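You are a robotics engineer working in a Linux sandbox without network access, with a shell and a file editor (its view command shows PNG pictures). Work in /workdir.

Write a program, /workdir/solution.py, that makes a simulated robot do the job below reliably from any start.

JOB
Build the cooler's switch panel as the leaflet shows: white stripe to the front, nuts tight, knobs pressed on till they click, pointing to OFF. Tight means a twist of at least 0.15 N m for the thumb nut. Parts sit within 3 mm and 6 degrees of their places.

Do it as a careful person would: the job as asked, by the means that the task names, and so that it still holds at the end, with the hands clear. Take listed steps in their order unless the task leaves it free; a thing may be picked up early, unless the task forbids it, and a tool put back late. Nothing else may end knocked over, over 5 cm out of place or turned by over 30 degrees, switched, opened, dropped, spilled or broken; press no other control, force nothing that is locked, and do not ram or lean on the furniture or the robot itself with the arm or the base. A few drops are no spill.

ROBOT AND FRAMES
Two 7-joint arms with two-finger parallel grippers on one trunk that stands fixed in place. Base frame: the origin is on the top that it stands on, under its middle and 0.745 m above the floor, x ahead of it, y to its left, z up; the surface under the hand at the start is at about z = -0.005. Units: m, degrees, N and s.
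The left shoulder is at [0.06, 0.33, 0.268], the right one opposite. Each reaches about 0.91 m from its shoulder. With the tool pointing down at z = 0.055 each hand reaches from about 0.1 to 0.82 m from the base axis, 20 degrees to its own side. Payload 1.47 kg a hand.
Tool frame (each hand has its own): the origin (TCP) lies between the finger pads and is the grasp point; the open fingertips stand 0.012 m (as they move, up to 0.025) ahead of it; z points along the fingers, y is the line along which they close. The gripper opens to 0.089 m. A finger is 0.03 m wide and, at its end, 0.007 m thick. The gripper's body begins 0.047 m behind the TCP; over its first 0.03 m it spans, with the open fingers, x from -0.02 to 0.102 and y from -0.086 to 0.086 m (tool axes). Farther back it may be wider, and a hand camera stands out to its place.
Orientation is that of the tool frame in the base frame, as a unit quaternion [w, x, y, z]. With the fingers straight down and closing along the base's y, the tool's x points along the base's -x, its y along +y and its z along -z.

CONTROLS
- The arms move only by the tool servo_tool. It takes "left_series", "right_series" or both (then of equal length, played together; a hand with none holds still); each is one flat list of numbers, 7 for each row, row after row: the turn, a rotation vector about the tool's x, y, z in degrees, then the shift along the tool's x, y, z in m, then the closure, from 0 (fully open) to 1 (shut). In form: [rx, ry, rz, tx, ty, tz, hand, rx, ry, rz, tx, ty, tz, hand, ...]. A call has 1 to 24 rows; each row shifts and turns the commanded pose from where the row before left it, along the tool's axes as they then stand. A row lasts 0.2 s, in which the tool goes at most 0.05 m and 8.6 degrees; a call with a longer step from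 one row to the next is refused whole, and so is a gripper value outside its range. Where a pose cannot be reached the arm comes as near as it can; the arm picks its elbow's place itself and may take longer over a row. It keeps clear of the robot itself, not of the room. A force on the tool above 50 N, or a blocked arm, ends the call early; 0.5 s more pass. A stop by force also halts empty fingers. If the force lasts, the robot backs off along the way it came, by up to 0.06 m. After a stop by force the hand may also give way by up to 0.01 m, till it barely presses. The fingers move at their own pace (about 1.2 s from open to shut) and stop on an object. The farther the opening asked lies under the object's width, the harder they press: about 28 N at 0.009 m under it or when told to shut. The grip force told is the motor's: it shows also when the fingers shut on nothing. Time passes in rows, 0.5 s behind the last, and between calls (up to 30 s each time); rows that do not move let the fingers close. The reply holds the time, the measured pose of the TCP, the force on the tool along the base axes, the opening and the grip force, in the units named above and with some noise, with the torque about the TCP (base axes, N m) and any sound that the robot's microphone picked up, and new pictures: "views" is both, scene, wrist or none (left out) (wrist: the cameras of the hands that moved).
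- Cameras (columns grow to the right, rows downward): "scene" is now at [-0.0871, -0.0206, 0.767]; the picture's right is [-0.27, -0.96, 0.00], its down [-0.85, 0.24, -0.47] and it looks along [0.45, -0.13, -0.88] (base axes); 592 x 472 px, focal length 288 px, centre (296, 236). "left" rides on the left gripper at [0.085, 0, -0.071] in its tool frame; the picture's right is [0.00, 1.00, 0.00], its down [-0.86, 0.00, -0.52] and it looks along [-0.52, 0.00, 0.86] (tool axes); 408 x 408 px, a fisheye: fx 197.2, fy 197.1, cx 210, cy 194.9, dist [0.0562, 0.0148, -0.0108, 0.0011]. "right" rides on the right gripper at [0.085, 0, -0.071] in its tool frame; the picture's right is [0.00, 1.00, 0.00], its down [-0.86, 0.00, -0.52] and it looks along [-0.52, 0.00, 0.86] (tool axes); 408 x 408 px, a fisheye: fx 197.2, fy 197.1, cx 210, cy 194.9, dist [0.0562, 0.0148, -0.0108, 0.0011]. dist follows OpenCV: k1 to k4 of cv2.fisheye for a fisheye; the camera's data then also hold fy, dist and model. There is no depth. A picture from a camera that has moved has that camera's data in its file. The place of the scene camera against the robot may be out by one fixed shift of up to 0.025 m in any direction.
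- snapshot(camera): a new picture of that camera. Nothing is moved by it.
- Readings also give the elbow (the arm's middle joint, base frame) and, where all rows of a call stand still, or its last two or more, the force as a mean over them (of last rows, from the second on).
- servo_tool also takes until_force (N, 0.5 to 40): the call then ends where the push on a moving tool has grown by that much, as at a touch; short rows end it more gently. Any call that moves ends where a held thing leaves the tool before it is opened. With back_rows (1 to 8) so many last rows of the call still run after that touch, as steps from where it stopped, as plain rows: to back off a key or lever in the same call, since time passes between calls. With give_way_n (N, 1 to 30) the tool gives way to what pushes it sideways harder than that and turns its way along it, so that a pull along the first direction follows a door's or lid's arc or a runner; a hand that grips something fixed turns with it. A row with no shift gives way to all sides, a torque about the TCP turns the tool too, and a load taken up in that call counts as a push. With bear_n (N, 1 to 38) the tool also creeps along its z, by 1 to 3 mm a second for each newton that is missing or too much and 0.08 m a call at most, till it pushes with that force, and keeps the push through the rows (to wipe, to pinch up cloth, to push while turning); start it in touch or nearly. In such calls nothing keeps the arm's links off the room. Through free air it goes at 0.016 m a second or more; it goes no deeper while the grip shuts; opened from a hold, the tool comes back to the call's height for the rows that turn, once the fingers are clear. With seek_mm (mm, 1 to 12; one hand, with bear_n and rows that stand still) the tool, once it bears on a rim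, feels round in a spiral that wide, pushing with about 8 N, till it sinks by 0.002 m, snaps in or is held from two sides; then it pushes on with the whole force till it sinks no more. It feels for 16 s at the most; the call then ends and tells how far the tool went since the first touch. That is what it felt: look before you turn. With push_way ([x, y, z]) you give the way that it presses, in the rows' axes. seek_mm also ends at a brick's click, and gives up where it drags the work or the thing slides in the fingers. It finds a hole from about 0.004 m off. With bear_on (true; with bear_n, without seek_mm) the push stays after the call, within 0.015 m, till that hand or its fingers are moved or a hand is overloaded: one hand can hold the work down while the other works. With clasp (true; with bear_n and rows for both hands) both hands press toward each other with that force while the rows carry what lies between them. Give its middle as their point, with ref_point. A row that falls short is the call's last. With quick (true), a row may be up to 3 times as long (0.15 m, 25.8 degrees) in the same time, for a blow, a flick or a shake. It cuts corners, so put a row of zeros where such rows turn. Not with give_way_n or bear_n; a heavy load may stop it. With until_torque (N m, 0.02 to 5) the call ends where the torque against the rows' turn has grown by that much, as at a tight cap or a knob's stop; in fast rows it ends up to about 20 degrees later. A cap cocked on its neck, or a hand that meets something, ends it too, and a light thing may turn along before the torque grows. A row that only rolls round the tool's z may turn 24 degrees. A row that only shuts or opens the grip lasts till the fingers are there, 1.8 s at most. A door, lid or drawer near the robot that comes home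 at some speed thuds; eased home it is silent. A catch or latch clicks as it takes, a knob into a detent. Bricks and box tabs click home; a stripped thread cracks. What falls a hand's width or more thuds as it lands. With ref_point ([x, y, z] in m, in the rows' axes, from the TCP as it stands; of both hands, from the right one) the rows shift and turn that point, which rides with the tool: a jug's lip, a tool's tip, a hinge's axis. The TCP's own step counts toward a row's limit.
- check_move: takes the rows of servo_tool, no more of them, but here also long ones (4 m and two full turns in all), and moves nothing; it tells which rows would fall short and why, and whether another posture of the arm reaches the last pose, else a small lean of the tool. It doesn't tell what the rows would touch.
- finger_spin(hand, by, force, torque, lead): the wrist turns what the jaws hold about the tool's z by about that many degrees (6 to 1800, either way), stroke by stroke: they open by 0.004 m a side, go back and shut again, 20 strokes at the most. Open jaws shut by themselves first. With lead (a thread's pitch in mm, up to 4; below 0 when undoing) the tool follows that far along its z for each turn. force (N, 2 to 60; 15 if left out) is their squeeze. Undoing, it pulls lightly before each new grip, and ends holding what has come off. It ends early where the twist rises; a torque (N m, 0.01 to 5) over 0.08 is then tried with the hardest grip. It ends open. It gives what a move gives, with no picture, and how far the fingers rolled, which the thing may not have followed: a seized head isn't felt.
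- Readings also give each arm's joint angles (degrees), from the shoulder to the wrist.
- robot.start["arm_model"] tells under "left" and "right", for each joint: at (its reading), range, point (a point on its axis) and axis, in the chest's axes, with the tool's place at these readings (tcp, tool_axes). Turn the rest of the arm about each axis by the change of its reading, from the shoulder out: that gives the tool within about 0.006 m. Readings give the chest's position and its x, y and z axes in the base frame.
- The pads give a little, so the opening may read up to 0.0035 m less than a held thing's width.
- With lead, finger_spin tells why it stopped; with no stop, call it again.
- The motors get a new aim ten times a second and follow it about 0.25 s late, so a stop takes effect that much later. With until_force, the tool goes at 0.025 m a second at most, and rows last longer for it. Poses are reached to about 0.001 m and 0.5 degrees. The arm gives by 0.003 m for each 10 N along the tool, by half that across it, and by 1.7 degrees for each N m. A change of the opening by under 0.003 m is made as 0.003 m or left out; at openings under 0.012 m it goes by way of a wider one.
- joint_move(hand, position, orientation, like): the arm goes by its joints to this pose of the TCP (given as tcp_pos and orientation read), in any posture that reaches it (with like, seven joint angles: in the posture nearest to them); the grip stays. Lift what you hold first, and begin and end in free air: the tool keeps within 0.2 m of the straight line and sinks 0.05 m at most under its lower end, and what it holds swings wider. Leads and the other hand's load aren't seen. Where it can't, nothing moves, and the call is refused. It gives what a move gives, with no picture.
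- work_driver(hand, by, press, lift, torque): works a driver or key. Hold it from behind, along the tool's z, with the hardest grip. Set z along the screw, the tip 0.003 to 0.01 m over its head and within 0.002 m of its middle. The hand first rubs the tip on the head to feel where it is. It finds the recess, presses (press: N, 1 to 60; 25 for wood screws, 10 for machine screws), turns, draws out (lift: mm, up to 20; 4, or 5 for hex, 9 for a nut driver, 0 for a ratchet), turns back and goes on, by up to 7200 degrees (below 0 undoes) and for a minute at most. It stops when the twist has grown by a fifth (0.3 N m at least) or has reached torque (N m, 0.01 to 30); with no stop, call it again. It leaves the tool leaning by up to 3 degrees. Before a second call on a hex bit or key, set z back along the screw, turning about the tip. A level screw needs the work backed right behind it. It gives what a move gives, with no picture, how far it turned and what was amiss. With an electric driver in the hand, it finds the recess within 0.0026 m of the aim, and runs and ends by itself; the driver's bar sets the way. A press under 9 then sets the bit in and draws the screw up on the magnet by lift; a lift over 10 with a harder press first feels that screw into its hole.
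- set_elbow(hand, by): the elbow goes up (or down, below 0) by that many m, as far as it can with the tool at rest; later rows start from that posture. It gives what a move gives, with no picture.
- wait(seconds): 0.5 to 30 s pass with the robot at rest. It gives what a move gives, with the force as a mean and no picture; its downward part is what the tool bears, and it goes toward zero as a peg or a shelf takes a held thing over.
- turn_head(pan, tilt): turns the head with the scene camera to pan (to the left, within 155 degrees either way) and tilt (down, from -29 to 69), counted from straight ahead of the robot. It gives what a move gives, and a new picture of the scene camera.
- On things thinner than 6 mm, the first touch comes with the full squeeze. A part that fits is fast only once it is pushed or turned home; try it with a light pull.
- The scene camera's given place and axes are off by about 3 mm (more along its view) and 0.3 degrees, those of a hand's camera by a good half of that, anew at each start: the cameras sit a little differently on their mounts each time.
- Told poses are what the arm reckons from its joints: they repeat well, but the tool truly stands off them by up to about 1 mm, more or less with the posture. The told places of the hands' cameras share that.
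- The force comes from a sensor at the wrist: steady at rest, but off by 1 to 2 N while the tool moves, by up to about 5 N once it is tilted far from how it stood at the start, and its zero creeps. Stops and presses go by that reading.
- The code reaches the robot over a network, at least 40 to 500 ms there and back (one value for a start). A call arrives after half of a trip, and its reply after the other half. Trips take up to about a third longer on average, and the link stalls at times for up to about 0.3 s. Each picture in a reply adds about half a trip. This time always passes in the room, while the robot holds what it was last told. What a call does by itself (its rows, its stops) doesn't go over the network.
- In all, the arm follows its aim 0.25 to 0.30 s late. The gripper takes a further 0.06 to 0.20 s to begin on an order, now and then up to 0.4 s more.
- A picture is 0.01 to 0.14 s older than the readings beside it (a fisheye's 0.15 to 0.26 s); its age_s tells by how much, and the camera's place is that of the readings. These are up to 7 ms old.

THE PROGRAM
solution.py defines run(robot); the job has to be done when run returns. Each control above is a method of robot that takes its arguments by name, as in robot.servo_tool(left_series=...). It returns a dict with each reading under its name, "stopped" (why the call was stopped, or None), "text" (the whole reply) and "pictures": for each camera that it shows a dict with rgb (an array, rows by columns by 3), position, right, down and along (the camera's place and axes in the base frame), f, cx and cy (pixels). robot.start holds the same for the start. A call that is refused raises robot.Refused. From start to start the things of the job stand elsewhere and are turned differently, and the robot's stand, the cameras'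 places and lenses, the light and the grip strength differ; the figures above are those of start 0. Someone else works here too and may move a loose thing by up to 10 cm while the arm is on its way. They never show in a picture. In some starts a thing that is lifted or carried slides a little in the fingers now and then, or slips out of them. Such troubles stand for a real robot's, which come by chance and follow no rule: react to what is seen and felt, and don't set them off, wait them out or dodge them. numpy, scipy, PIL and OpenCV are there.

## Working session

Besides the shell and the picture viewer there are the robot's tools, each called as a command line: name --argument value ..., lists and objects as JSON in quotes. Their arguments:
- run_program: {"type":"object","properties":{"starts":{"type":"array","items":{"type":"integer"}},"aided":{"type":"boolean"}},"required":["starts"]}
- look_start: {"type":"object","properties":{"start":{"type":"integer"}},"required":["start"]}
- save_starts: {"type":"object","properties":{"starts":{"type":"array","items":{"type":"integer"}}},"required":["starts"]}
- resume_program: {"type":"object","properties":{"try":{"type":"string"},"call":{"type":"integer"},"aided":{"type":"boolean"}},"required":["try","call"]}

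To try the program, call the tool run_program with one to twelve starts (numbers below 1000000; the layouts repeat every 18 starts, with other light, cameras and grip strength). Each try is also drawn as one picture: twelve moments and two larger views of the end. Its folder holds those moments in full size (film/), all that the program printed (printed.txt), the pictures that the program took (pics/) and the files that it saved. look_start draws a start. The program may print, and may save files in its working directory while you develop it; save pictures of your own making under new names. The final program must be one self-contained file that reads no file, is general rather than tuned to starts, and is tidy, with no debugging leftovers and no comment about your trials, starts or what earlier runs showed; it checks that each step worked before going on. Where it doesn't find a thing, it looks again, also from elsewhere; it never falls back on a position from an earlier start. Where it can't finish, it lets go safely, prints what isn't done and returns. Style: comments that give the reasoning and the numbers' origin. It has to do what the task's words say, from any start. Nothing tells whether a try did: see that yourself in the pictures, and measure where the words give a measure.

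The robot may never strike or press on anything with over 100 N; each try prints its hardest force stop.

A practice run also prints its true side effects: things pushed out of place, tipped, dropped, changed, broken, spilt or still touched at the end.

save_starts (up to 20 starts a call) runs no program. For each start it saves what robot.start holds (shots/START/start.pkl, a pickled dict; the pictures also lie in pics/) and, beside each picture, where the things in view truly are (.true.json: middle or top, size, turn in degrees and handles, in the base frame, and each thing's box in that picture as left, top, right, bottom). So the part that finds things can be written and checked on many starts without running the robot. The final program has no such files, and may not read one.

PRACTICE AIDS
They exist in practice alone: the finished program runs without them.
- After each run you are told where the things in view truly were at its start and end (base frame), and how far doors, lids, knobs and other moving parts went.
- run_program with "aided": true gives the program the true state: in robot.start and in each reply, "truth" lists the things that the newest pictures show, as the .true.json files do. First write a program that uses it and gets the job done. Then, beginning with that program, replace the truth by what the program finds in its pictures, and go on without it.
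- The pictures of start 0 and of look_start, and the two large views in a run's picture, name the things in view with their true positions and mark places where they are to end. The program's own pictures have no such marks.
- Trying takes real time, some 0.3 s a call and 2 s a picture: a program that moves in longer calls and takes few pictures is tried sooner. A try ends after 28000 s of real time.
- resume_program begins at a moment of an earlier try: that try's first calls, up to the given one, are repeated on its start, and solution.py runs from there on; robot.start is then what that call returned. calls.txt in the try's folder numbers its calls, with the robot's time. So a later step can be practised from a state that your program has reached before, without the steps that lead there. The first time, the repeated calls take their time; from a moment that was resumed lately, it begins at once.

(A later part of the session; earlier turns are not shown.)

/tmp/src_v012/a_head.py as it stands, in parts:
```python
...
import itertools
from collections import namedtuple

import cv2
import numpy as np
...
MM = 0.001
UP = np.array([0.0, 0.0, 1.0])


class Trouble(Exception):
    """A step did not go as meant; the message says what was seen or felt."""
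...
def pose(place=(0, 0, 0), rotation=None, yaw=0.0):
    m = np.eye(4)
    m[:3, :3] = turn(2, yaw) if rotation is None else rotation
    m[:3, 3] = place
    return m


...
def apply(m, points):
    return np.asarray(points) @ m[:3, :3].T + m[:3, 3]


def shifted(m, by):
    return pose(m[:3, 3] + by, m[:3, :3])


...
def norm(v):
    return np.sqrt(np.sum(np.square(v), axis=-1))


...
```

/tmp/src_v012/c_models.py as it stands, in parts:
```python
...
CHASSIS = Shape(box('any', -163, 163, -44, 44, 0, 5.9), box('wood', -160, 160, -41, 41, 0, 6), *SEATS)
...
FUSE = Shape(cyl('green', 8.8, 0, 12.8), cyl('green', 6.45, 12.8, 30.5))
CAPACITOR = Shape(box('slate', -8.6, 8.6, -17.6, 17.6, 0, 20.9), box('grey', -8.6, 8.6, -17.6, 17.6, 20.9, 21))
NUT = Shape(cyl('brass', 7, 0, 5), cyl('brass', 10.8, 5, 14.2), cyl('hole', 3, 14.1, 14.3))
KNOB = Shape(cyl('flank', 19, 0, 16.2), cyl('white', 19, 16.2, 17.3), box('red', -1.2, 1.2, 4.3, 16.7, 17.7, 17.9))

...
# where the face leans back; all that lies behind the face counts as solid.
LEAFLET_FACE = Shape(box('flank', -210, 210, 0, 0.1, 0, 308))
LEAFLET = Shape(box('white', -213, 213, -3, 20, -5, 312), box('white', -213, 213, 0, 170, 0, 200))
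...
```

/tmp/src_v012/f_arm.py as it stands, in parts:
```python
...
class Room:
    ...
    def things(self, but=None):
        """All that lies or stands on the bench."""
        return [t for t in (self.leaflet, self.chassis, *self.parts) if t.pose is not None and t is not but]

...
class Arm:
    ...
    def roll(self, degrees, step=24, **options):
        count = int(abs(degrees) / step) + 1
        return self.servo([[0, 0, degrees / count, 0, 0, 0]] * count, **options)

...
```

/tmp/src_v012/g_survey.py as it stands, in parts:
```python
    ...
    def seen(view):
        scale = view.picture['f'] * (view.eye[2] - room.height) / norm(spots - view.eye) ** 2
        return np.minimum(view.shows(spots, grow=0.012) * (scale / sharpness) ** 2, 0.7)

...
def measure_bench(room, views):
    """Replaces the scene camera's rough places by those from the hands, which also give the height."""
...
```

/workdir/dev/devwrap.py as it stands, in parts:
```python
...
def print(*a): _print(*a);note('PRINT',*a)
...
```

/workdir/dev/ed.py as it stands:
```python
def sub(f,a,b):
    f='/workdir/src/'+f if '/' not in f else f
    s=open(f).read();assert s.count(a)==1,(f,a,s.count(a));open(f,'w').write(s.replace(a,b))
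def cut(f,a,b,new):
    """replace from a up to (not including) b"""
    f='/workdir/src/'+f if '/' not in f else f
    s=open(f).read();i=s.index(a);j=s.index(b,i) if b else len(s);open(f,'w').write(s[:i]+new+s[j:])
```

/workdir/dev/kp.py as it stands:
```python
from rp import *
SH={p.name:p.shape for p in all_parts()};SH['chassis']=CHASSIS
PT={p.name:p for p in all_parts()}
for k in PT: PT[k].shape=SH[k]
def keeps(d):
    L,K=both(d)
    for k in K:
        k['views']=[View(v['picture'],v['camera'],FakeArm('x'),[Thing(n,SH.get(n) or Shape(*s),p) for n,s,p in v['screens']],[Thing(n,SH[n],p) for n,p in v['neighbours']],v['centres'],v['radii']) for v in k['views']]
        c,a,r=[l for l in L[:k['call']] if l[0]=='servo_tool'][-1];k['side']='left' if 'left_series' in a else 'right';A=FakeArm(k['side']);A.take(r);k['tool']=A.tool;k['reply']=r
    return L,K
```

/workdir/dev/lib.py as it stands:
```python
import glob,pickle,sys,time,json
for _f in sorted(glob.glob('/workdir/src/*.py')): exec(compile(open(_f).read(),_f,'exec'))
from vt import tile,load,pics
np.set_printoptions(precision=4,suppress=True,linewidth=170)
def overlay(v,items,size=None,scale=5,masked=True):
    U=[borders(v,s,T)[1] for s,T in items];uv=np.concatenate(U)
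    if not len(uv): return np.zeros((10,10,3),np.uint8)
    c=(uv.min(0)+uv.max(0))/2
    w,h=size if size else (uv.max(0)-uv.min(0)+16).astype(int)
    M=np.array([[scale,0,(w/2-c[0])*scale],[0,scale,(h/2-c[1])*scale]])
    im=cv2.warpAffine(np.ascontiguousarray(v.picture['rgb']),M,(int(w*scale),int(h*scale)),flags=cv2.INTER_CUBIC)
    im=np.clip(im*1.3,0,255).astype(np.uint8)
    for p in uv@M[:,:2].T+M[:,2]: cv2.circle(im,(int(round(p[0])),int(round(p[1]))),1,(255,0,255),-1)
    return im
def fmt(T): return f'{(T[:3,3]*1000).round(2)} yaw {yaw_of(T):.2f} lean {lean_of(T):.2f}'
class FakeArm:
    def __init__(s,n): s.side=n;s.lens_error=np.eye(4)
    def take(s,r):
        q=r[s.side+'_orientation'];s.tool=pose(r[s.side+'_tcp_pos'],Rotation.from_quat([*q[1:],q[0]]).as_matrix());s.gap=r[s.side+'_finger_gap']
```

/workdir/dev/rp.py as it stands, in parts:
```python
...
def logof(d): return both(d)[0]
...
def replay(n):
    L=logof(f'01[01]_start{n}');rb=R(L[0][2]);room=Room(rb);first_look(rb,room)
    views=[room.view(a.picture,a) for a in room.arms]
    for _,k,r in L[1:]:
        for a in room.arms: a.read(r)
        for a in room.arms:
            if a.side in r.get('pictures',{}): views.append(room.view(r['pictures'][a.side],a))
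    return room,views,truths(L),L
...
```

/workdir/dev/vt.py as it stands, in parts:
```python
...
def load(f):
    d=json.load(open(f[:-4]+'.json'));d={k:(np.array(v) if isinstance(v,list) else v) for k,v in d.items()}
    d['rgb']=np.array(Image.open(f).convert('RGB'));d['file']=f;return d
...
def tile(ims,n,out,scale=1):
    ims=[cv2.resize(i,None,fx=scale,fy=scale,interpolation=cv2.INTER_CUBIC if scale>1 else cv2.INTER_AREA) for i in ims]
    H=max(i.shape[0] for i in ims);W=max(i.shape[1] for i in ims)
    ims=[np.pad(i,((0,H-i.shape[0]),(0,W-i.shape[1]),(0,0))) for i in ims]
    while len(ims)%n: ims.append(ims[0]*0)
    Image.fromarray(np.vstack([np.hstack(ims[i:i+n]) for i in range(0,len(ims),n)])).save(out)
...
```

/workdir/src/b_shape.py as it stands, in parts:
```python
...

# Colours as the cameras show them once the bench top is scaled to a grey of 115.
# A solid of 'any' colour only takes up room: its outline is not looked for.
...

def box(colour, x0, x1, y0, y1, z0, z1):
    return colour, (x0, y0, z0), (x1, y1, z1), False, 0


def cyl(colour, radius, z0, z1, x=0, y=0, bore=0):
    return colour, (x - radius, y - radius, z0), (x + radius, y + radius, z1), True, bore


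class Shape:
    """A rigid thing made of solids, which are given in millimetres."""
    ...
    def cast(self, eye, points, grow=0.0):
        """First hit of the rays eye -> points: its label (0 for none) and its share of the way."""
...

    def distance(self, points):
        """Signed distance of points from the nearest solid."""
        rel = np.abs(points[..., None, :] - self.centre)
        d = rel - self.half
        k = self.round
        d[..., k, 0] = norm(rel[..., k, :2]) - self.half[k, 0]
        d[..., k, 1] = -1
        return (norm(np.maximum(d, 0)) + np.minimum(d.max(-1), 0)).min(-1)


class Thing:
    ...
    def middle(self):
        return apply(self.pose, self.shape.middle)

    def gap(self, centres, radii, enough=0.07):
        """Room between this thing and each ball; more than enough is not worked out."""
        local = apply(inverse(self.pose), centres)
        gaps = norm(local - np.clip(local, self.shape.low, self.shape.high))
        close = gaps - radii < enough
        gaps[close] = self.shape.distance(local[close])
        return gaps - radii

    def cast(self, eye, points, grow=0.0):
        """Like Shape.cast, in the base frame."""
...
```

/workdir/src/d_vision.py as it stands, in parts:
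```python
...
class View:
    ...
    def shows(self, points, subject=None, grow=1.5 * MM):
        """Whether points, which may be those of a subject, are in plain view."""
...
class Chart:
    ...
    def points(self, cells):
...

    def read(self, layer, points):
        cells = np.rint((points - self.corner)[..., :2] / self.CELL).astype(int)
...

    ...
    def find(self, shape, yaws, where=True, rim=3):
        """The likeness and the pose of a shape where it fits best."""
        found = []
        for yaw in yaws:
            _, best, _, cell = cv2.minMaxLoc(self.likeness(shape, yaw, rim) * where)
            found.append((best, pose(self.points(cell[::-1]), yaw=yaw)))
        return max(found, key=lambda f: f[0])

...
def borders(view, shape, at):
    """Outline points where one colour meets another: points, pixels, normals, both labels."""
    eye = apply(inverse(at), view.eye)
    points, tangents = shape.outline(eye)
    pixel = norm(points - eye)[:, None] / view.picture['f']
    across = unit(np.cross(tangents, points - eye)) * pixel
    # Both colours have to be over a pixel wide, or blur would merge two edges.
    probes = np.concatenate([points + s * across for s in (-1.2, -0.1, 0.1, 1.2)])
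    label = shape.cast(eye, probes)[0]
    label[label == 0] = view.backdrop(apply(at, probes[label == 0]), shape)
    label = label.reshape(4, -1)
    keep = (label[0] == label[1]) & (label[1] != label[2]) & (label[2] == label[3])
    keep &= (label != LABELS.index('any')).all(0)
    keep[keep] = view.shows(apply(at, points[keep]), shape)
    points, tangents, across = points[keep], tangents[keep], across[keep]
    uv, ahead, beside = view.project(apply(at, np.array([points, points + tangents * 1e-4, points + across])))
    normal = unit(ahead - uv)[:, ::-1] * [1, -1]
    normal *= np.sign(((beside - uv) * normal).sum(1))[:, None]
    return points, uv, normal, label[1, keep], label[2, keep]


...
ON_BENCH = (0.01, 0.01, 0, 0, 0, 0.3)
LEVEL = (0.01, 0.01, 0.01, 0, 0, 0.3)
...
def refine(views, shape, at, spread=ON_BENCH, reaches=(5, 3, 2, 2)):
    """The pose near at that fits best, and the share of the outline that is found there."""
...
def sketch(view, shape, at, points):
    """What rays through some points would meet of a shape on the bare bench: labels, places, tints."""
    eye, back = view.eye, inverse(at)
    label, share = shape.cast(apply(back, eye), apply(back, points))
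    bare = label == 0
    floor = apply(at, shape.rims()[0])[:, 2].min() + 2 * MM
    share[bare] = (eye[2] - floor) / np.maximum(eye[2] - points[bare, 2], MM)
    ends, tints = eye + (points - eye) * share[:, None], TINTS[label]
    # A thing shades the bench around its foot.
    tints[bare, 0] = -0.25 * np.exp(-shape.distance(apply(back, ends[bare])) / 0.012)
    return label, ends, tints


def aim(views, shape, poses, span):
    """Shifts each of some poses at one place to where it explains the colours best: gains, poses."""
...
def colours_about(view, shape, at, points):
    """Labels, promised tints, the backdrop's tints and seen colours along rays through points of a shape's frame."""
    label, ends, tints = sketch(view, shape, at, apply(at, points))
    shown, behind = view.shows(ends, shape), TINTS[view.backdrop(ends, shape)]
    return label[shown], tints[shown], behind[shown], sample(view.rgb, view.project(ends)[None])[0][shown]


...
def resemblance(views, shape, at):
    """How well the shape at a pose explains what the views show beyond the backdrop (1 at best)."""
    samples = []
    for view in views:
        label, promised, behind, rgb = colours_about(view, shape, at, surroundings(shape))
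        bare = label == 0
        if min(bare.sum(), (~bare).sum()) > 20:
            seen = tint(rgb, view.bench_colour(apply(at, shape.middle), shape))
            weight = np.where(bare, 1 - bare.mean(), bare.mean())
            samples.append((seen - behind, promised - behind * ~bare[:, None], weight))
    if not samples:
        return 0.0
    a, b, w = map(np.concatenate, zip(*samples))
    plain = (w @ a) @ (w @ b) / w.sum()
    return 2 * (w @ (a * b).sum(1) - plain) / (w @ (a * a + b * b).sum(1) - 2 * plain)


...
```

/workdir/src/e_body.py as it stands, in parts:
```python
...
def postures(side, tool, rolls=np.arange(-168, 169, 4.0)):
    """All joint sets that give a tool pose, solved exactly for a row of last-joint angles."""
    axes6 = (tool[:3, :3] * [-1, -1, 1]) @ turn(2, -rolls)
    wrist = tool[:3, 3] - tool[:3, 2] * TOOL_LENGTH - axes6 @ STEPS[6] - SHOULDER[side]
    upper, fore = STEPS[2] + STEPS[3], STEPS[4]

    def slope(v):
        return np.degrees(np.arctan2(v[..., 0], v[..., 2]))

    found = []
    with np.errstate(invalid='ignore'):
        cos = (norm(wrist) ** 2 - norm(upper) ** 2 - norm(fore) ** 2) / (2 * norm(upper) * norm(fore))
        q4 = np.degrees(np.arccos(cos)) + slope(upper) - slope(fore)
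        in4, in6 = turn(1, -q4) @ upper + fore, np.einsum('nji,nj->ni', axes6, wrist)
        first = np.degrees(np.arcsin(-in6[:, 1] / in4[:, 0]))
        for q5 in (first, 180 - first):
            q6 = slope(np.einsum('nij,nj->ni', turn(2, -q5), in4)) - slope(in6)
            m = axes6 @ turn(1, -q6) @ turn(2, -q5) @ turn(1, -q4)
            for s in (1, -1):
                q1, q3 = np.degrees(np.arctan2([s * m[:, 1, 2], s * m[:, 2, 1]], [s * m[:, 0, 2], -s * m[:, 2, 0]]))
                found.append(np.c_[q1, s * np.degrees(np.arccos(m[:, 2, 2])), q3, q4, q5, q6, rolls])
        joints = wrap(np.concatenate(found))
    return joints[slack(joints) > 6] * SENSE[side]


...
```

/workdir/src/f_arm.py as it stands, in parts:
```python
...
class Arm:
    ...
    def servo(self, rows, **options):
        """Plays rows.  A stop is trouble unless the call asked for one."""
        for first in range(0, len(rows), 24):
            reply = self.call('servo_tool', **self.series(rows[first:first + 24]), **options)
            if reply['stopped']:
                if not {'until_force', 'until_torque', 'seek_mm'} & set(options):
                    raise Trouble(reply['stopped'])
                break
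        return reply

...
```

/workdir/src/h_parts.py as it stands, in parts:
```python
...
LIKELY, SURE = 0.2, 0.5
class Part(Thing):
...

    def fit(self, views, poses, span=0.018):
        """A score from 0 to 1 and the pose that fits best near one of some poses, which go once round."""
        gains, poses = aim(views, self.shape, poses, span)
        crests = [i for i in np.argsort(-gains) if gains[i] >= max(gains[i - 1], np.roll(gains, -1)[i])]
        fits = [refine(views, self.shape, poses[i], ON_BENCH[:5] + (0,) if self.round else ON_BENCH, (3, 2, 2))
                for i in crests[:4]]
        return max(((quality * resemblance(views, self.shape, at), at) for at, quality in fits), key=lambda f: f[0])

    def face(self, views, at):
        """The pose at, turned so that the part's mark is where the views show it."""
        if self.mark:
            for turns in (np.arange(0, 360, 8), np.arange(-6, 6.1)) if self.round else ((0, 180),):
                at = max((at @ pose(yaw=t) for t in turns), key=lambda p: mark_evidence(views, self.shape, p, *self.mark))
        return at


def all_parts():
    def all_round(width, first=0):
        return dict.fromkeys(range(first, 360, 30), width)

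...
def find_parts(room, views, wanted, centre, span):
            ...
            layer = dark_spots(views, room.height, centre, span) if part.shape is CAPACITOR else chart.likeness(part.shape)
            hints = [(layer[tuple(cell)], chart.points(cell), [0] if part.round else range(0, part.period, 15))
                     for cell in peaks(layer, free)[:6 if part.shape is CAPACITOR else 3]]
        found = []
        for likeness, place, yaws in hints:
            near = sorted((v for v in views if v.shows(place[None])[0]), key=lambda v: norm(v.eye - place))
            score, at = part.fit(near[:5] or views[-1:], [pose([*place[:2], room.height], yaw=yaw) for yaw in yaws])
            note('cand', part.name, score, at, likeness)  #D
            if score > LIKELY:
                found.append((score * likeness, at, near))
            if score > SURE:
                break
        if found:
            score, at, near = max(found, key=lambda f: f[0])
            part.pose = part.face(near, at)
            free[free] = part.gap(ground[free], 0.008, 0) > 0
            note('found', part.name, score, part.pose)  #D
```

View /tmp/a.png

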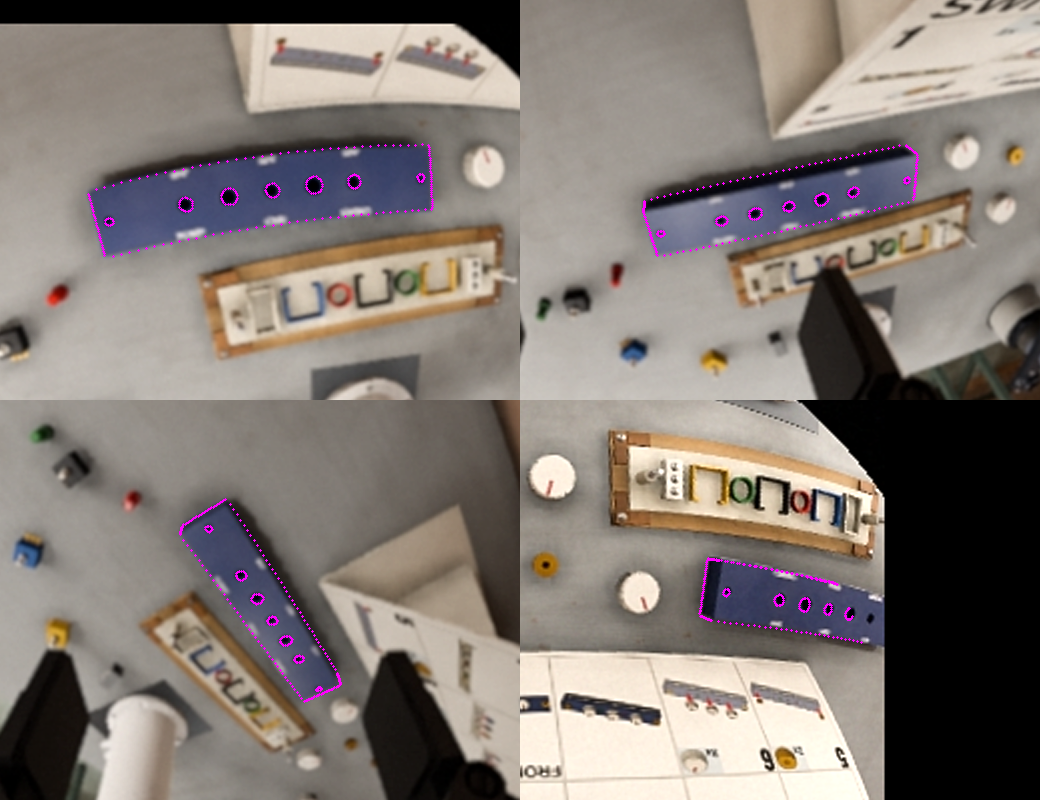

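```bash
cd /workdir/dev && cat > t21.py <<'E'
from kp import *
from multiprocessing import Pool
from collections import defaultdict
def one(d):
    L,K=keeps(d);out=[]
    for k in K:
        V=k['views']
        if k['tag']=='seat' and 'nut' not in k['part'] and 'knob' not in k['part']:
            at,q=refine(V,CHASSIS,k['at'],LEVEL,(4,2,1.5));ps=[apply(refine([v],CHASSIS,at,ON_BENCH,(2,1.5))[0],k['place']) for v in V]
            out.append(('seat',q,q,*(k['tool'][:3,:2].T@(ps[0]-ps[-1])*1000),*(k['tool'][:3,:3].T@apply(at,k['place'])*1000)))
        if k['tag'] in('measure','released'):
            p=PT[k['part']];at=k['at'].copy()
            if k['tag']=='released' and 'nut' in p.name: at[2,3]-=0.0045
            yaws=[0] if p.round else range(-4,5,2)
            s,a=p.fit(V,[at@pose(yaw=y) for y in yaws]);a,q=refine(V,p.shape,a,(0.01,0.01,0.0005*(len(V)-1),0,0,0.3*(not p.round)),(2,1.5))
            ps=[refine([v],p.shape,a,ON_BENCH[:5]+(0,),(2,1.5))[0][:3,3] for v in V]
            d_=ps[0]-(ps[-1] if k['tag']=='measure' else at[:3,3])
            out.append((k['tag']+' '+p.name.split()[-1],s,q,*(k['tool'][:3,:2].T@d_*1000),*(k['tool'][:3,:3].T@a[:3,3]*1000)))
    return out
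with Pool(2) as P: R=sum(P.map(one,sys.argv[2:]),[])
pickle.dump(R,open(f'/tmp/{sys.argv[1]}.pkl','wb'));B=pickle.load(open('/tmp/base.pkl','rb'))
np.set_printoptions(precision=2)
for n in sorted({r[0] for r in R}):
    a=np.array([r[1:] for r in R if r[0]==n]);b=np.array([r[1:] for r in B if r[0]==n])
    print(f'{n:20}',len(a),'score',np.sort(a[:,0])[[0,min(1,len(a)-1),len(a)//2]],'q',np.median(a[:,1]).round(2),'d',np.median(a[:,2:4],0),a[:,2:4].std(0),'vs base',np.median((a-b)[:,4:],0),(a-b)[:,4:].std(0))
E
python t21.py base 012_start0 012_start5 012_start12 012_start15
cp -r ../src /tmp/src_v013a
cat > /tmp/e.py <<'E'
import sys;sys.path.insert(0,'/workdir/dev')
from ed import *
cut('b_shape.py',"# Colours as the cameras","def box(",'''# Colours of top faces as the cameras show them once the bench is scaled to a grey of 115.
# A solid of 'any' colour only takes up room: its outline is not looked for.
COLOURS = {
    'bench': (115, 115, 115), 'any': (110, 100, 90), 'blue': (28, 68, 114), 'black': (34, 33, 33),
    'yellow': (156, 122, 28), 'red': (120, 28, 24), 'green': (40, 82, 42), 'brass': (115, 78, 20),
    'navy': (66, 76, 110), 'white': (176, 171, 167), 'cream': (155, 152, 142), 'wood': (122, 95, 63),
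    'steel': (170, 165, 160), 'grey': (93, 94, 97), 'hole': (14, 14, 14),
}
LABELS = list(COLOURS)
# A second round of labels stands for upright faces, which get 0.7 of the light.
PALETTE = np.array([np.multiply(colour, light) for light in (1, 0.7) for colour in COLOURS.values()], np.float32)


''')
sub('b_shape.py','''    def distance(self, points):''','''    def lit(self, eye, points, up):
        """Like cast, but faces that don't look up get the labels of their shaded colours."""
        label, share = self.cast(eye, points)
        hit = label > LABELS.index('any')
        ends = eye + (points[hit] - eye) * share[hit, None]
        label[hit] += len(LABELS) * (self.distance(ends + 0.04 * MM * up) < 0.02 * MM)
        return label, share

    def distance(self, points):''')
sub('d_vision.py',"label = shape.cast(eye, probes)[0]\n","label = shape.lit(eye, probes, at[2, :3])[0]\n")
sub('d_vision.py',"label, share = shape.cast(apply(back, eye), apply(back, points))\n    bare","label, share = shape.lit(apply(back, eye), apply(back, points), at[2, :3])\n    bare")
sub('d_vision.py',"return label[shown], tints[shown]","return label[shown] % len(LABELS), tints[shown]")
sub('c_models.py',"Shape(box('slate', -8.6, 8.6, -17.6, 17.6, 0, 20.9), box('grey', -8.6, 8.6, -17.6, 17.6, 20.9, 21))","Shape(box('grey', -8.6, 8.6, -17.6, 17.6, 0, 21))")
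sub('c_models.py',"cyl('flank', 19, 0, 16.2), cyl('white', 19, 16.2, 17.3)","cyl('white', 19, 0, 17.3)")
sub('c_models.py',"box('flank', -210","box('white', -210")
sub('e_body.py',"box('slate'","box('grey'")
E
python /tmp/e.py; python t21.py new 012_start0 012_start5 012_start12 012_start15; python t8.py | cut -c1-170
```

```text
measure capacitor    4 score [0.09 0.24 0.24] q 0.66 d [-0.1 -0.3] [0.22 0.39] vs base [0. 0. 0.] [0. 0. 0.]
measure holder       3 score [0.74 0.78 0.78] q 0.97 d [-0.34  0.05] [0.35 0.17] vs base [0. 0. 0.] [0. 0. 0.]
measure knob         3 score [0.66 0.7  0.7 ] q 0.92 d [ 0.03 -0.04] [0.02 0.13] vs base [0. 0. 0.] [0. 0. 0.]
measure lamp         3 score [0.73 0.79 0.79] q 0.95 d [-0.34  0.13] [0.22 0.14] vs base [0. 0. 0.] [0. 0. 0.]
measure nut          4 score [0.38 0.5  0.57] q 0.72 d [-0.06  0.01] [0.17 0.36] vs base [0. 0. 0.] [0. 0. 0.]
measure plate        2 score [0.49 0.51 0.51] q 0.82 d [-0.31 -0.31] [0.11 0.46] vs base [0. 0. 0.] [0. 0. 0.]
measure switch       11 score [0.46 0.47 0.57] q 0.78 d [-0.08 -0.04] [0.18 0.27] vs base [0. 0. 0.] [0. 0. 0.]
released capacitor   2 score [0.35 0.43 0.43] q 0.64 d [-0.18  2.53] [0.32 4.53] vs base [0. 0. 0.] [0. 0. 0.]
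released holder      3 score [0.6  0.68 0.68] q 0.74 d [ 0.26 -0.04] [0.29 0.39] vs base [0. 0. 0.] [0. 0. 0.]
released knob        1 score [0.75 0.75 0.75] q 0.96 d [-0.43 -0.32] [0. 0.] vs base [0. 0. 0.] [0. 0. 0.]
released lamp        3 score [0.   0.79 0.79] q 1.0 d [ 0.34 -0.16] [0.5  0.14] vs base [0. 0. 0.] [0. 0. 0.]
released nut         4 score [0.37 0.39 0.49] q 0.7 d [-0.11 -0.17] [0.48 0.1 ] vs base [0. 0. 0.] [0. 0. 0.]
released plate       2 score [0.5  0.53 0.53] q 0.62 d [-1.27 -0.26] [0.29 0.48] vs base [0. 0. 0.] [0. 0. 0.]
released switch      10 score [0.33 0.4  0.58] q 0.67 d [0.83 0.05] [0.55 0.3 ] vs base [0. 0. 0.] [0. 0. 0.]
seat                 21 score [0.8  0.82 0.88] q 0.88 d [-0.1   0.09] [0.33 0.26] vs base [0. 0. 0.] [0. 0. 0.]
2 12.1 dz -0.8 yel 0.6/0 bla 0.7/-0 blu 0.8/-1 fus 0.8 pil 0.6 cap 0.2/-0 fac 0.3/-0 thu 0.7 thu 0.9 poi 0.7/-4 poi 0.6/-5 poi 0.8/-3 caprank [0]
0 13.0 dz -1.3 yel 0.7/0 bla 0.6/-1 blu 0.9/1 fus 0.2 pil 0.5 cap 0.5/-1 fac 0.5/0 thu 0.3 thu 0.1 poi 0.9/-3 poi 0.2/3 poi 0.6/0 caprank [0]
3 10.8 dz -1.6 yel 0.2/-1 bla 0.6/-2 blu 0.7/-0 fus 0.8 pil 0.5 cap 0.7/-0 fac 0.4/-0 thu 0.5 thu 0.5 poi 0.8/-1 poi 1.4/-4 poi 0.8/-3 caprank [0]
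1 15.9 dz -1.0 yel 1.1/-1 bla 1.4/0 blu 0.6/0 fus 1.4 pil 1.4 cap 0.3/1 fac 0.9/-1 thu 0.3 thu 0.7 poi 0.8/-1 poi 1.4/-4 poi 0.8/0 caprank [1]
5 11.7 dz -1.1 yel 0.9/1 bla 0.9/1 blu 0.3/0 fus 0.3 pil 1.0 cap 290.9/38 fac 0.8/0 thu 0.8 thu 0.5 poi 1.1/-3 poi 0.6/2 poi 0.6/1 caprank [0]
7 13.0 dz -1.4 yel 1.1/1 bla 0.6/-3 blu 0.5/1 fus 0.5 pil 0.5 cap 0.8/3 fac 0.9/-0 thu 1.1 thu 0.5 poi 0.8/-1 poi 1.9/-5 poi 1.1/2 caprank [0]
6 10.8 dz -0.7 yel 1.4/3 bla 2.0/-0 blu 1.8/-1 fus 2.5 pil 1.4 cap 1.7/-0 fac 1.1/0 thu 1.2 thu 0.9 poi 0.6/0 poi 0.6/0 poi 0.5/-3 caprank [0]
8 13.4 dz -1.6 yel 0.8/0 bla 1.1/6 blu 1.4/-1 fus 0.7 pil 0.9 cap 0.9/-1 fac 0.8/0 thu 1.0 thu 2.9 poi 0.3/-3 poi 0.4/1 poi 0.9/2 caprank [0]
9 9.5 dz -1.8 yel 0.6/-1 bla 0.2/-1 blu 0.6/-0 fus 0.4 pil 0.2 cap 0.5/0 fac 1.2/0 thu 1.2 thu 0.7 poi 0.5/-4 poi 0.2/-4 poi 0.9/-1 caprank [0]
11 10.7 dz -2.9 yel 0.7/-3 bla 0.5/0 blu 1.3/-0 fus 0.4 pil 1.2 cap 0.7/0 fac 0.5/0 thu 0.4 thu 0.7 poi 1.2/-5 poi 1.1/0 poi 0.8/-2 caprank [0]
10 9.8 dz -2.1 yel 0.7/0 bla 0.4/1 blu 0.7/0 fus 1.3 pil 1.4 cap 0.4/-1 fac 0.8/0 thu 0.9 thu 0.8 poi 0.7/0 poi 0.4/-3 poi 0.6/-1 caprank [0]
13 10.2 dz -1.4 yel 0.5/0 bla 2.0/-0 blu 0.7/1 fus 0.7 pil 0.5 cap 0.5/10 fac 0.7/0 thu 0.9 thu 1.1 poi 1.6/-0 poi 1.0/-1 poi 1.4/1 caprank [0]
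14 14.3 dz -1.7 yel 0.9/-1 bla 1.0/-1 blu 0.7/1 fus 0.8 pil 0.7 cap 11.9/-89 fac 0.2/-0 thu 0.7 thu 0.9 poi 0.7/-5 poi 0.8/-1 poi 0.6/1 caprank []
16 9.4 dz -0.7 yel 0.9/1 bla 0.8/-0 blu 1.1/-1 fus 1.2 pil 0.8 cap 0.2/1 fac 0.4/-0 thu 0.3 thu 0.4 poi 0.8/1 poi 0.8/-4 poi 0.7/-2 caprank [0]
15 10.2 dz -1.2 yel 0.5/0 bla 0.6/0 blu 0.5/1 fus 0.6 pil 0.9 cap 0.4/1 fac 0.2/-0 thu 0.3 thu 0.3 poi 1.7/-4 poi 1.0/-2 poi 0.9/-3 caprank [0]
17 11.6 dz -1.2 yel 1.2/-1 bla 0.6/-1 blu 1.4/-0 fus 0.6 pil 0.2 cap 1.9/-1 fac 1.0/1 thu 0.7 thu 0.7 poi 0.5/1 poi 1.1/2 poi 0.9/0 caprank [0]
face plate true [0.27 0.29 0.34 0.56 0.69] false [0 0 0]
yellow switch true [0.48 0.54 0.55 0.67 0.73] false [0.   0.09 0.12]
black switch true [0.49 0.56 0.59 0.72 0.73] false [0.11 0.17 0.26]
blue switch true [0.5  0.53 0.54 0.67 0.69] false [0.   0.02 0.06]
pointer knob true [0.41 0.41 0.44 0.64 0.69] false [0.04 0.28 0.39]
fuse holder true [0.54 0.6  0.64 0.77 0.82] false [0.   0.02 0.14]
pilot lamp true [0.47 0.55 0.64 0.78 0.79] false [0.   0.19 0.21]
thumb nut true [0.36 0.49 0.5  0.76 0.83] false [0.02 0.17 0.21]
capacitor true [0.24 0.29 0.33 0.52 0.62] false [0.17 0.22 0.52]multiprocessing.pool.RemoteTraceback: 
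"""
Traceback (most recent call last):
  File "/workdir/dev/t21.py", line 5, in one
    L,K=keeps(d);out=[]
        ~~~~~^^^
  File "/workdir/dev/kp.py", line 8, in keeps
    k['views']=[View(v['picture'],v['camera'],FakeArm('x'),[Thing(n,SH.get(n) or Shape(*s),p) for n,s,p in v['screens']],[Thing(n,SH[n],p) for n,p in v['neighbours']],v['centres'],v['radii']) for v in k['views']]
                                                                                 ~~~~~^^^^
  File "/workdir/src/b_shape.py", line 33, in __init__
    self.label = np.array([LABELS.index(c) for c in colour])
                           ~~~~~~~~~~~~^^^
ValueError: 'slate' is not in list
"""

The above exception was the direct cause of the following exception:

Traceback (most recent call last):
  File "/workdir/dev/t21.py", line 20, in <module>
    with Pool(2) as P: R=sum(P.map(one,sys.argv[2:]),[])
                             ~~~~~^^^^^^^^^^^^^^^^^^
ValueError: 'slate' is not in list
```

```bash
cd /workdir/dev && sed -i "s/Shape(\*s),p)/Shape(*[('hole',*x[1:]) for x in s]),p)/" kp.py && python t21.py new 012_start0 012_start5 012_start12 012_start15; cat > t19.py <<'E'
from kp import *
ims=[]
for n in (5,14):
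    room,views,tr,L=replay(n);measure_bench(room,views)
    T=[t for t in tr if 'capac' in t['name']][0]['T'];T[2,3]=room.height
    near=sorted((v for v in views if v.shows(T[None,:3,3])[0]),key=lambda v:norm(v.eye-T[:3,3]))
    ims+=[overlay(v,[(CAPACITOR,T)],(50,50),4) for v in (near+near)[:6]]
L,K=keeps('012_start0')
for k in K:
    if k['part']=='capacitor' and k['tag'] in('measure','released'): ims+=[overlay(v,[(CAPACITOR,k['at'])],(66,66),3) for v in k['views']]
tile(ims,6,'/tmp/a.png')
E
python t19.py
```

```text
measure capacitor    4 score [0.05 0.17 0.26] q 0.57 d [-0.04 -0.38] [0.13 0.66] vs base [ 0.   -0.32  0.03] [1.94 2.83 0.08]
measure holder       3 score [0.65 0.66 0.66] q 0.76 d [-0.12  0.05] [0.18 0.2 ] vs base [-0.01  0.02  0.  ] [0.02 0.03 0.05]
measure knob         3 score [0.66 0.74 0.74] q 0.9 d [ 0.17 -0.06] [0.08 0.08] vs base [0.03 0.01 0.16] [0.08 0.01 0.08]
measure lamp         3 score [0.58 0.67 0.67] q 0.78 d [-0.39 -0.03] [0.23 0.11] vs base [ 0.16 -0.01 -0.08] [0.15 0.03 0.04]
measure nut          4 score [0.42 0.52 0.53] q 0.7 d [0.12 0.07] [0.2  0.34] vs base [0.07 0.15 0.14] [0.1  0.1  0.11]
measure plate        2 score [0.52 0.55 0.55] q 0.82 d [-0.31 -0.31] [0.11 0.46] vs base [-0. -0. -0.] [0. 0. 0.]
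measure switch       11 score [0.5  0.53 0.64] q 0.8 d [ 0.01 -0.1 ] [0.25 0.24] vs base [-0.02 -0.    0.11] [0.11 0.05 0.22]
released capacitor   2 score [0.33 0.5  0.5 ] q 0.58 d [-0.1   2.46] [0.29 4.44] vs base [ 0.07 -0.1   0.  ] [0.03 0.12 0.  ]
released holder      3 score [0.5  0.51 0.51] q 0.62 d [0.33 0.15] [0.31 0.42] vs base [ 0.33 -0.2   0.  ] [0.22 0.2  0.  ]
released knob        1 score [0.74 0.74 0.74] q 0.93 d [-0.14 -0.32] [0. 0.] vs base [ 0.28 -0.01  0.  ] [0. 0. 0.]
released lamp        3 score [0.   0.53 0.53] q 0.66 d [0.42 0.21] [0.43 0.33] vs base [ 0.17  0.1  -0.  ] [0.15 0.42 0.  ]
released nut         4 score [0.49 0.69 0.69] q 0.9 d [0.21 0.02] [0.22 0.24] vs base [0.43 0.09 0.  ] [0.28 0.22 0.  ]
released plate       2 score [0.57 0.62 0.62] q 0.77 d [-1.25 -0.28] [0.26 0.46] vs base [-0.45 -0.01 -0.  ] [0.42 0.01 0.  ]
released switch      10 score [0.39 0.42 0.53] q 0.64 d [ 0.46 -0.12] [0.36 0.42] vs base [-0.41 -0.01  0.  ] [0.34 0.23 0.  ]
seat                 21 score [0.66 0.72 0.81] q 0.81 d [-0.16  0.06] [0.33 0.27] vs base [ 0.02  0.01 -0.28] [0.11 0.04 0.2 ]
```

View /tmp/a.png

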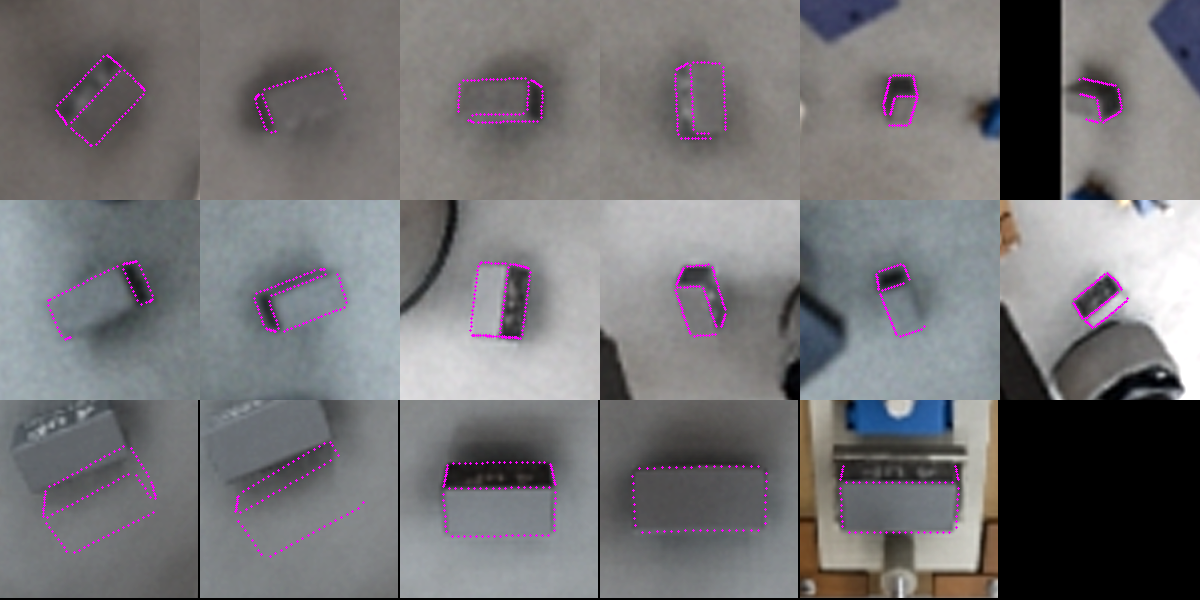

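```bash
cd /workdir/dev && cat > /tmp/e.py <<'E'
import sys;sys.path.insert(0,'/workdir/dev')
from ed import *
sub('b_shape.py',"'grey': (93, 94, 97)","'grey': (104, 105, 109)")
sub('b_shape.py',"which get 0.7 of the light","which get two thirds of the light")
sub('b_shape.py',"for light in (1, 0.7)","for light in (1, 0.65)")
cut('h_parts.py','    def fit(self','    def face(','''    def fit(self, views, poses, span=0.018):
        """A score from 0 to 1 and the pose that fits best near one of some poses, which go once round."""
        def scored(at):
            at, quality = refine(views, self.shape, at, ON_BENCH[:5] + (0,) if self.round else ON_BENCH, (3, 2, 2))
            return quality * resemblance(views, self.shape, at), at

        gains, poses = aim(views, self.shape, poses, span)
        crests = [i for i in np.argsort(-gains) if gains[i] >= max(gains[i - 1], np.roll(gains, -1)[i])]
        best = max((scored(poses[i]) for i in crests[:4]), key=first)
        if LIKELY / 3 < best[0] < SURE:
            # Faint colours aim poorly, so the edges get a chance from some places nearby.
            best = max(best, *(scored(shifted(best[1], 4 * MM * way)) for way in HEXAGON), key=first)
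        return best

''')
sub('h_parts.py','''            if score > LIKELY:
''','''            if score > LIKELY and all(t.gap(apply(at, part.shape.middle[None]), 0.004) > 0 for t in room.things()):
''')
sub('a_head.py','''UP = np.array([0.0, 0.0, 1.0])
''','''UP = np.array([0.0, 0.0, 1.0])
HEXAGON = np.array([[np.cos(a), np.sin(a), 0] for a in np.radians([0, 180, 60, 240, 120, 300])])
first = itemgetter(0)
''')
sub('a_head.py','from collections import namedtuple\n','from collections import namedtuple\nfrom operator import itemgetter\n')
sub('d_vision.py','''            weight = np.where(bare, 1 - bare.mean(), bare.mean())
            samples.append((seen - behind, promised - behind * ~bare[:, None], weight))
''','''            seen, promised = seen - behind, promised - behind * ~bare[:, None]
            # The hand's own shadow darkens a thing and its surroundings alike.
            seen[:, 0] -= np.clip(np.median((seen - promised)[bare, 0]), -0.15, 0.15)
            samples.append((seen, promised, np.where(bare, 1 - bare.mean(), bare.mean())))
''')
sub('d_vision.py','(~bare).sum()) > 20','(~bare).sum()) > 8')
import re,glob
for f in glob.glob('/workdir/src/*.py'):
    s=open(f).read();s=s.replace('key=lambda f: f[0]','key=first').replace('all_round(width, first=0)','all_round(width, start=0)').replace('range(first, 360, 30)','range(start, 360, 30)').replace('first = np.degrees(np.arcsin','bend = np.degrees(np.arcsin').replace('(first, 180 - first)','(bend, 180 - bend)').replace('for first in range(0, len(rows), 24)','for i in range(0, len(rows), 24)').replace('rows[first:first + 24]','rows[i:i + 24]');open(f,'w').write(s)
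E
python /tmp/e.py;python t21.py new 012_start0 012_start5 012_start12 012_start15; python t8.py | sed -E 's/yel.*pil [0-9.]+//; s/thu .* capr/capr/'
```

```text
measure capacitor    4 score [0.13 0.27 0.32] q 0.68 d [ 0.01 -0.37] [0.5  1.19] vs base [ 0.   -0.34  0.06] [1.1  0.7  0.05]
measure holder       3 score [0.65 0.66 0.66] q 0.77 d [-0.12  0.05] [0.18 0.22] vs base [-0.01  0.01  0.  ] [0.03 0.03 0.05]
measure knob         3 score [0.7  0.71 0.71] q 0.9 d [ 0.17 -0.06] [0.08 0.08] vs base [0.03 0.01 0.16] [0.08 0.01 0.08]
measure lamp         3 score [0.57 0.67 0.67] q 0.79 d [-0.37  0.01] [0.18 0.09] vs base [ 0.19 -0.01 -0.09] [0.16 0.03 0.05]
measure nut          4 score [0.45 0.52 0.54] q 0.73 d [0.13 0.02] [0.24 0.32] vs base [0.08 0.16 0.15] [0.11 0.08 0.11]
measure plate        2 score [0.47 0.51 0.51] q 0.83 d [-0.31 -0.31] [0.11 0.46] vs base [-0. -0. -0.] [0. 0. 0.]
measure switch       11 score [0.5  0.54 0.65] q 0.79 d [ 0.01 -0.09] [0.24 0.24] vs base [-0.01 -0.01  0.11] [0.1  0.05 0.22]
released capacitor   2 score [0.5  0.52 0.52] q 0.73 d [-0.15 -0.26] [0.33 1.72] vs base [ 0.02 -2.77  0.01] [0.   2.82 0.01]
released holder      3 score [0.5  0.52 0.52] q 0.62 d [0.33 0.15] [0.31 0.42] vs base [ 0.33 -0.2   0.  ] [0.22 0.2  0.  ]
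released knob        1 score [0.75 0.75 0.75] q 0.93 d [-0.12 -0.32] [0. 0.] vs base [ 0.28 -0.01  0.  ] [0. 0. 0.]
released lamp        3 score [0.   0.53 0.53] q 0.66 d [0.43 0.18] [0.43 0.34] vs base [ 0.16  0.11 -0.  ] [0.14 0.42 0.  ]
released nut         4 score [0.51 0.71 0.72] q 0.89 d [0.21 0.03] [0.18 0.22] vs base [0.39 0.11 0.  ] [0.24 0.22 0.  ]
released plate       2 score [0.58 0.65 0.65] q 0.77 d [-1.25 -0.28] [0.26 0.46] vs base [-0.45 -0.01 -0.  ] [0.42 0.01 0.  ]
released switch      10 score [0.36 0.45 0.58] q 0.63 d [ 0.46 -0.18] [0.36 0.47] vs base [-0.4 -0.   0. ] [0.35 0.35 0.  ]
seat                 21 score [0.66 0.72 0.81] q 0.81 d [-0.14  0.  ] [0.33 0.27] vs base [ 0.03  0.01 -0.27] [0.11 0.04 0.2 ]
2 12.6 dz -0.8  cap 0.2/-0 fac 0.3/-0 caprank [0]
0 12.9 dz -1.3  cap 0.2/0 fac 0.6/0 caprank [0]
3 13.2 dz -1.5  cap 0.6/-0 fac 0.4/-0 caprank [1]
1 14.8 dz -1.0  cap 999.0 fac 0.9/-0 caprank []
5 14.6 dz -1.1  cap 1.4/-2 fac 0.8/0 caprank [0]
7 14.6 dz -1.4  cap 0.8/3 fac 0.9/-0 caprank [0]
6 11.1 dz -0.7  cap 1.7/-0 fac 1.1/0 caprank [0]
8 16.6 dz -1.5  cap 0.9/-0 fac 0.8/0 caprank [0]
9 11.1 dz -1.7  cap 0.5/0 fac 1.2/0 caprank [0]
11 14.0 dz -2.9  cap 0.5/1 fac 0.5/0 caprank [0]
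10 10.5 dz -2.1  cap 0.4/-2 fac 0.8/0 caprank [0]
13 14.6 dz -1.3  cap 1.2/1 fac 0.7/0 caprank [0]
14 17.2 dz -1.7  cap 11.7/-87 fac 0.2/-0 caprank []
16 11.4 dz -0.7  cap 0.2/1 fac 0.4/-0 caprank [0]
15 11.6 dz -1.2  cap 0.2/2 fac 0.2/-0 caprank [0]
17 11.8 dz -1.2  cap 1.8/0 fac 1.0/1 caprank [0]
face plate true [0.31 0.31 0.35 0.57 0.7 ] false [0 0 0]
yellow switch true [0.48 0.54 0.55 0.67 0.72] false [0.   0.1  0.12]
black switch true [0.52 0.56 0.57 0.72 0.73] false [0.14 0.2  0.26]
blue switch true [0.51 0.54 0.55 0.68 0.69] false [0 0 0]
pointer knob true [0.41 0.41 0.44 0.62 0.67] false [0.02 0.02 0.02]
fuse holder true [0.55 0.59 0.64 0.77 0.81] false [0.   0.   0.16]
pilot lamp true [0.48 0.56 0.63 0.78 0.8 ] false [0.   0.21 0.24]
thumb nut true [0.37 0.51 0.52 0.77 0.83] false [0.   0.21 0.22]
capacitor true [0.26 0.31 0.33 0.5  0.56] false [0.32 0.4  0.41]
```

```bash
cd /workdir/dev && cat > /tmp/q.py <<'E'
import sys;sys.path.insert(0,'/workdir/dev')
from rp import *
L=logof('012_start0')
for c,k,r in L:
    if 'snap' in r.get('text',''): print({x:r[x] for x in r if x not in L[0][2]})
E
python /tmp/q.py; grep -h -i "seek" /workdir/runs/00[5-9]*/solution.py | sort | uniq | head -5; grep -h -i -E "felt|spiral|sank|first touch" /workdir/runs/00[5-9]*/*.txt | cut -c1-330 | head -6; grep -h -i -o -E "sound[^;]{0,60}" /workdir/runs/0*/*.txt | sort | uniq -c | head
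```

```text
{"right joints allow a turn about the tool's z of": [150.0, -280.0], 'heard': 'snap'}
            L.servo([Z7(L)]*6,bear_n=5,views='wrist',**({'seek_mm':2.5} if name=='fuse' else {}));L.rep(' bear',p)
 bear 106.7 [-2.4  1.4  0.8] yaw -91.5 F [1.1, 1.1, 1.1] T [0.0, 0.02, -0.01] 0.0128 27.4 ['the left tool went since the first touch: [-0.0024, 0.0024, 0.0001]', 'stopped in row 6 (left hand): it sank and bears again, or is held from two sides; the commanded pose is now the measured one']
 bear 113.6 [-2.  -0.   0.4] yaw -91.9 F [-0.1, 0.1, 0.4] T [-0.02, 0.0, 0.0] 0.0128 28.3 ['the left tool went since the first touch: [-0.0005, 0.0006, -0.0051]', 'stopped in row 6 (left hand): it sank and bears again, or is held from two sides; the commanded pose is now the measured one']
 bear 121.3 [0.7 0.3 0.7] yaw -91.8 F [0.2, 0.1, 0.4] T [-0.01, 0.03, 0.01] 0.0128 27.7 ['the left tool went since the first touch: [-0.0007, 0.0003, -0.0056]', 'stopped in row 6 (left hand): it sank and bears again, or is held from two sides; the commanded pose is now the measured one']
```

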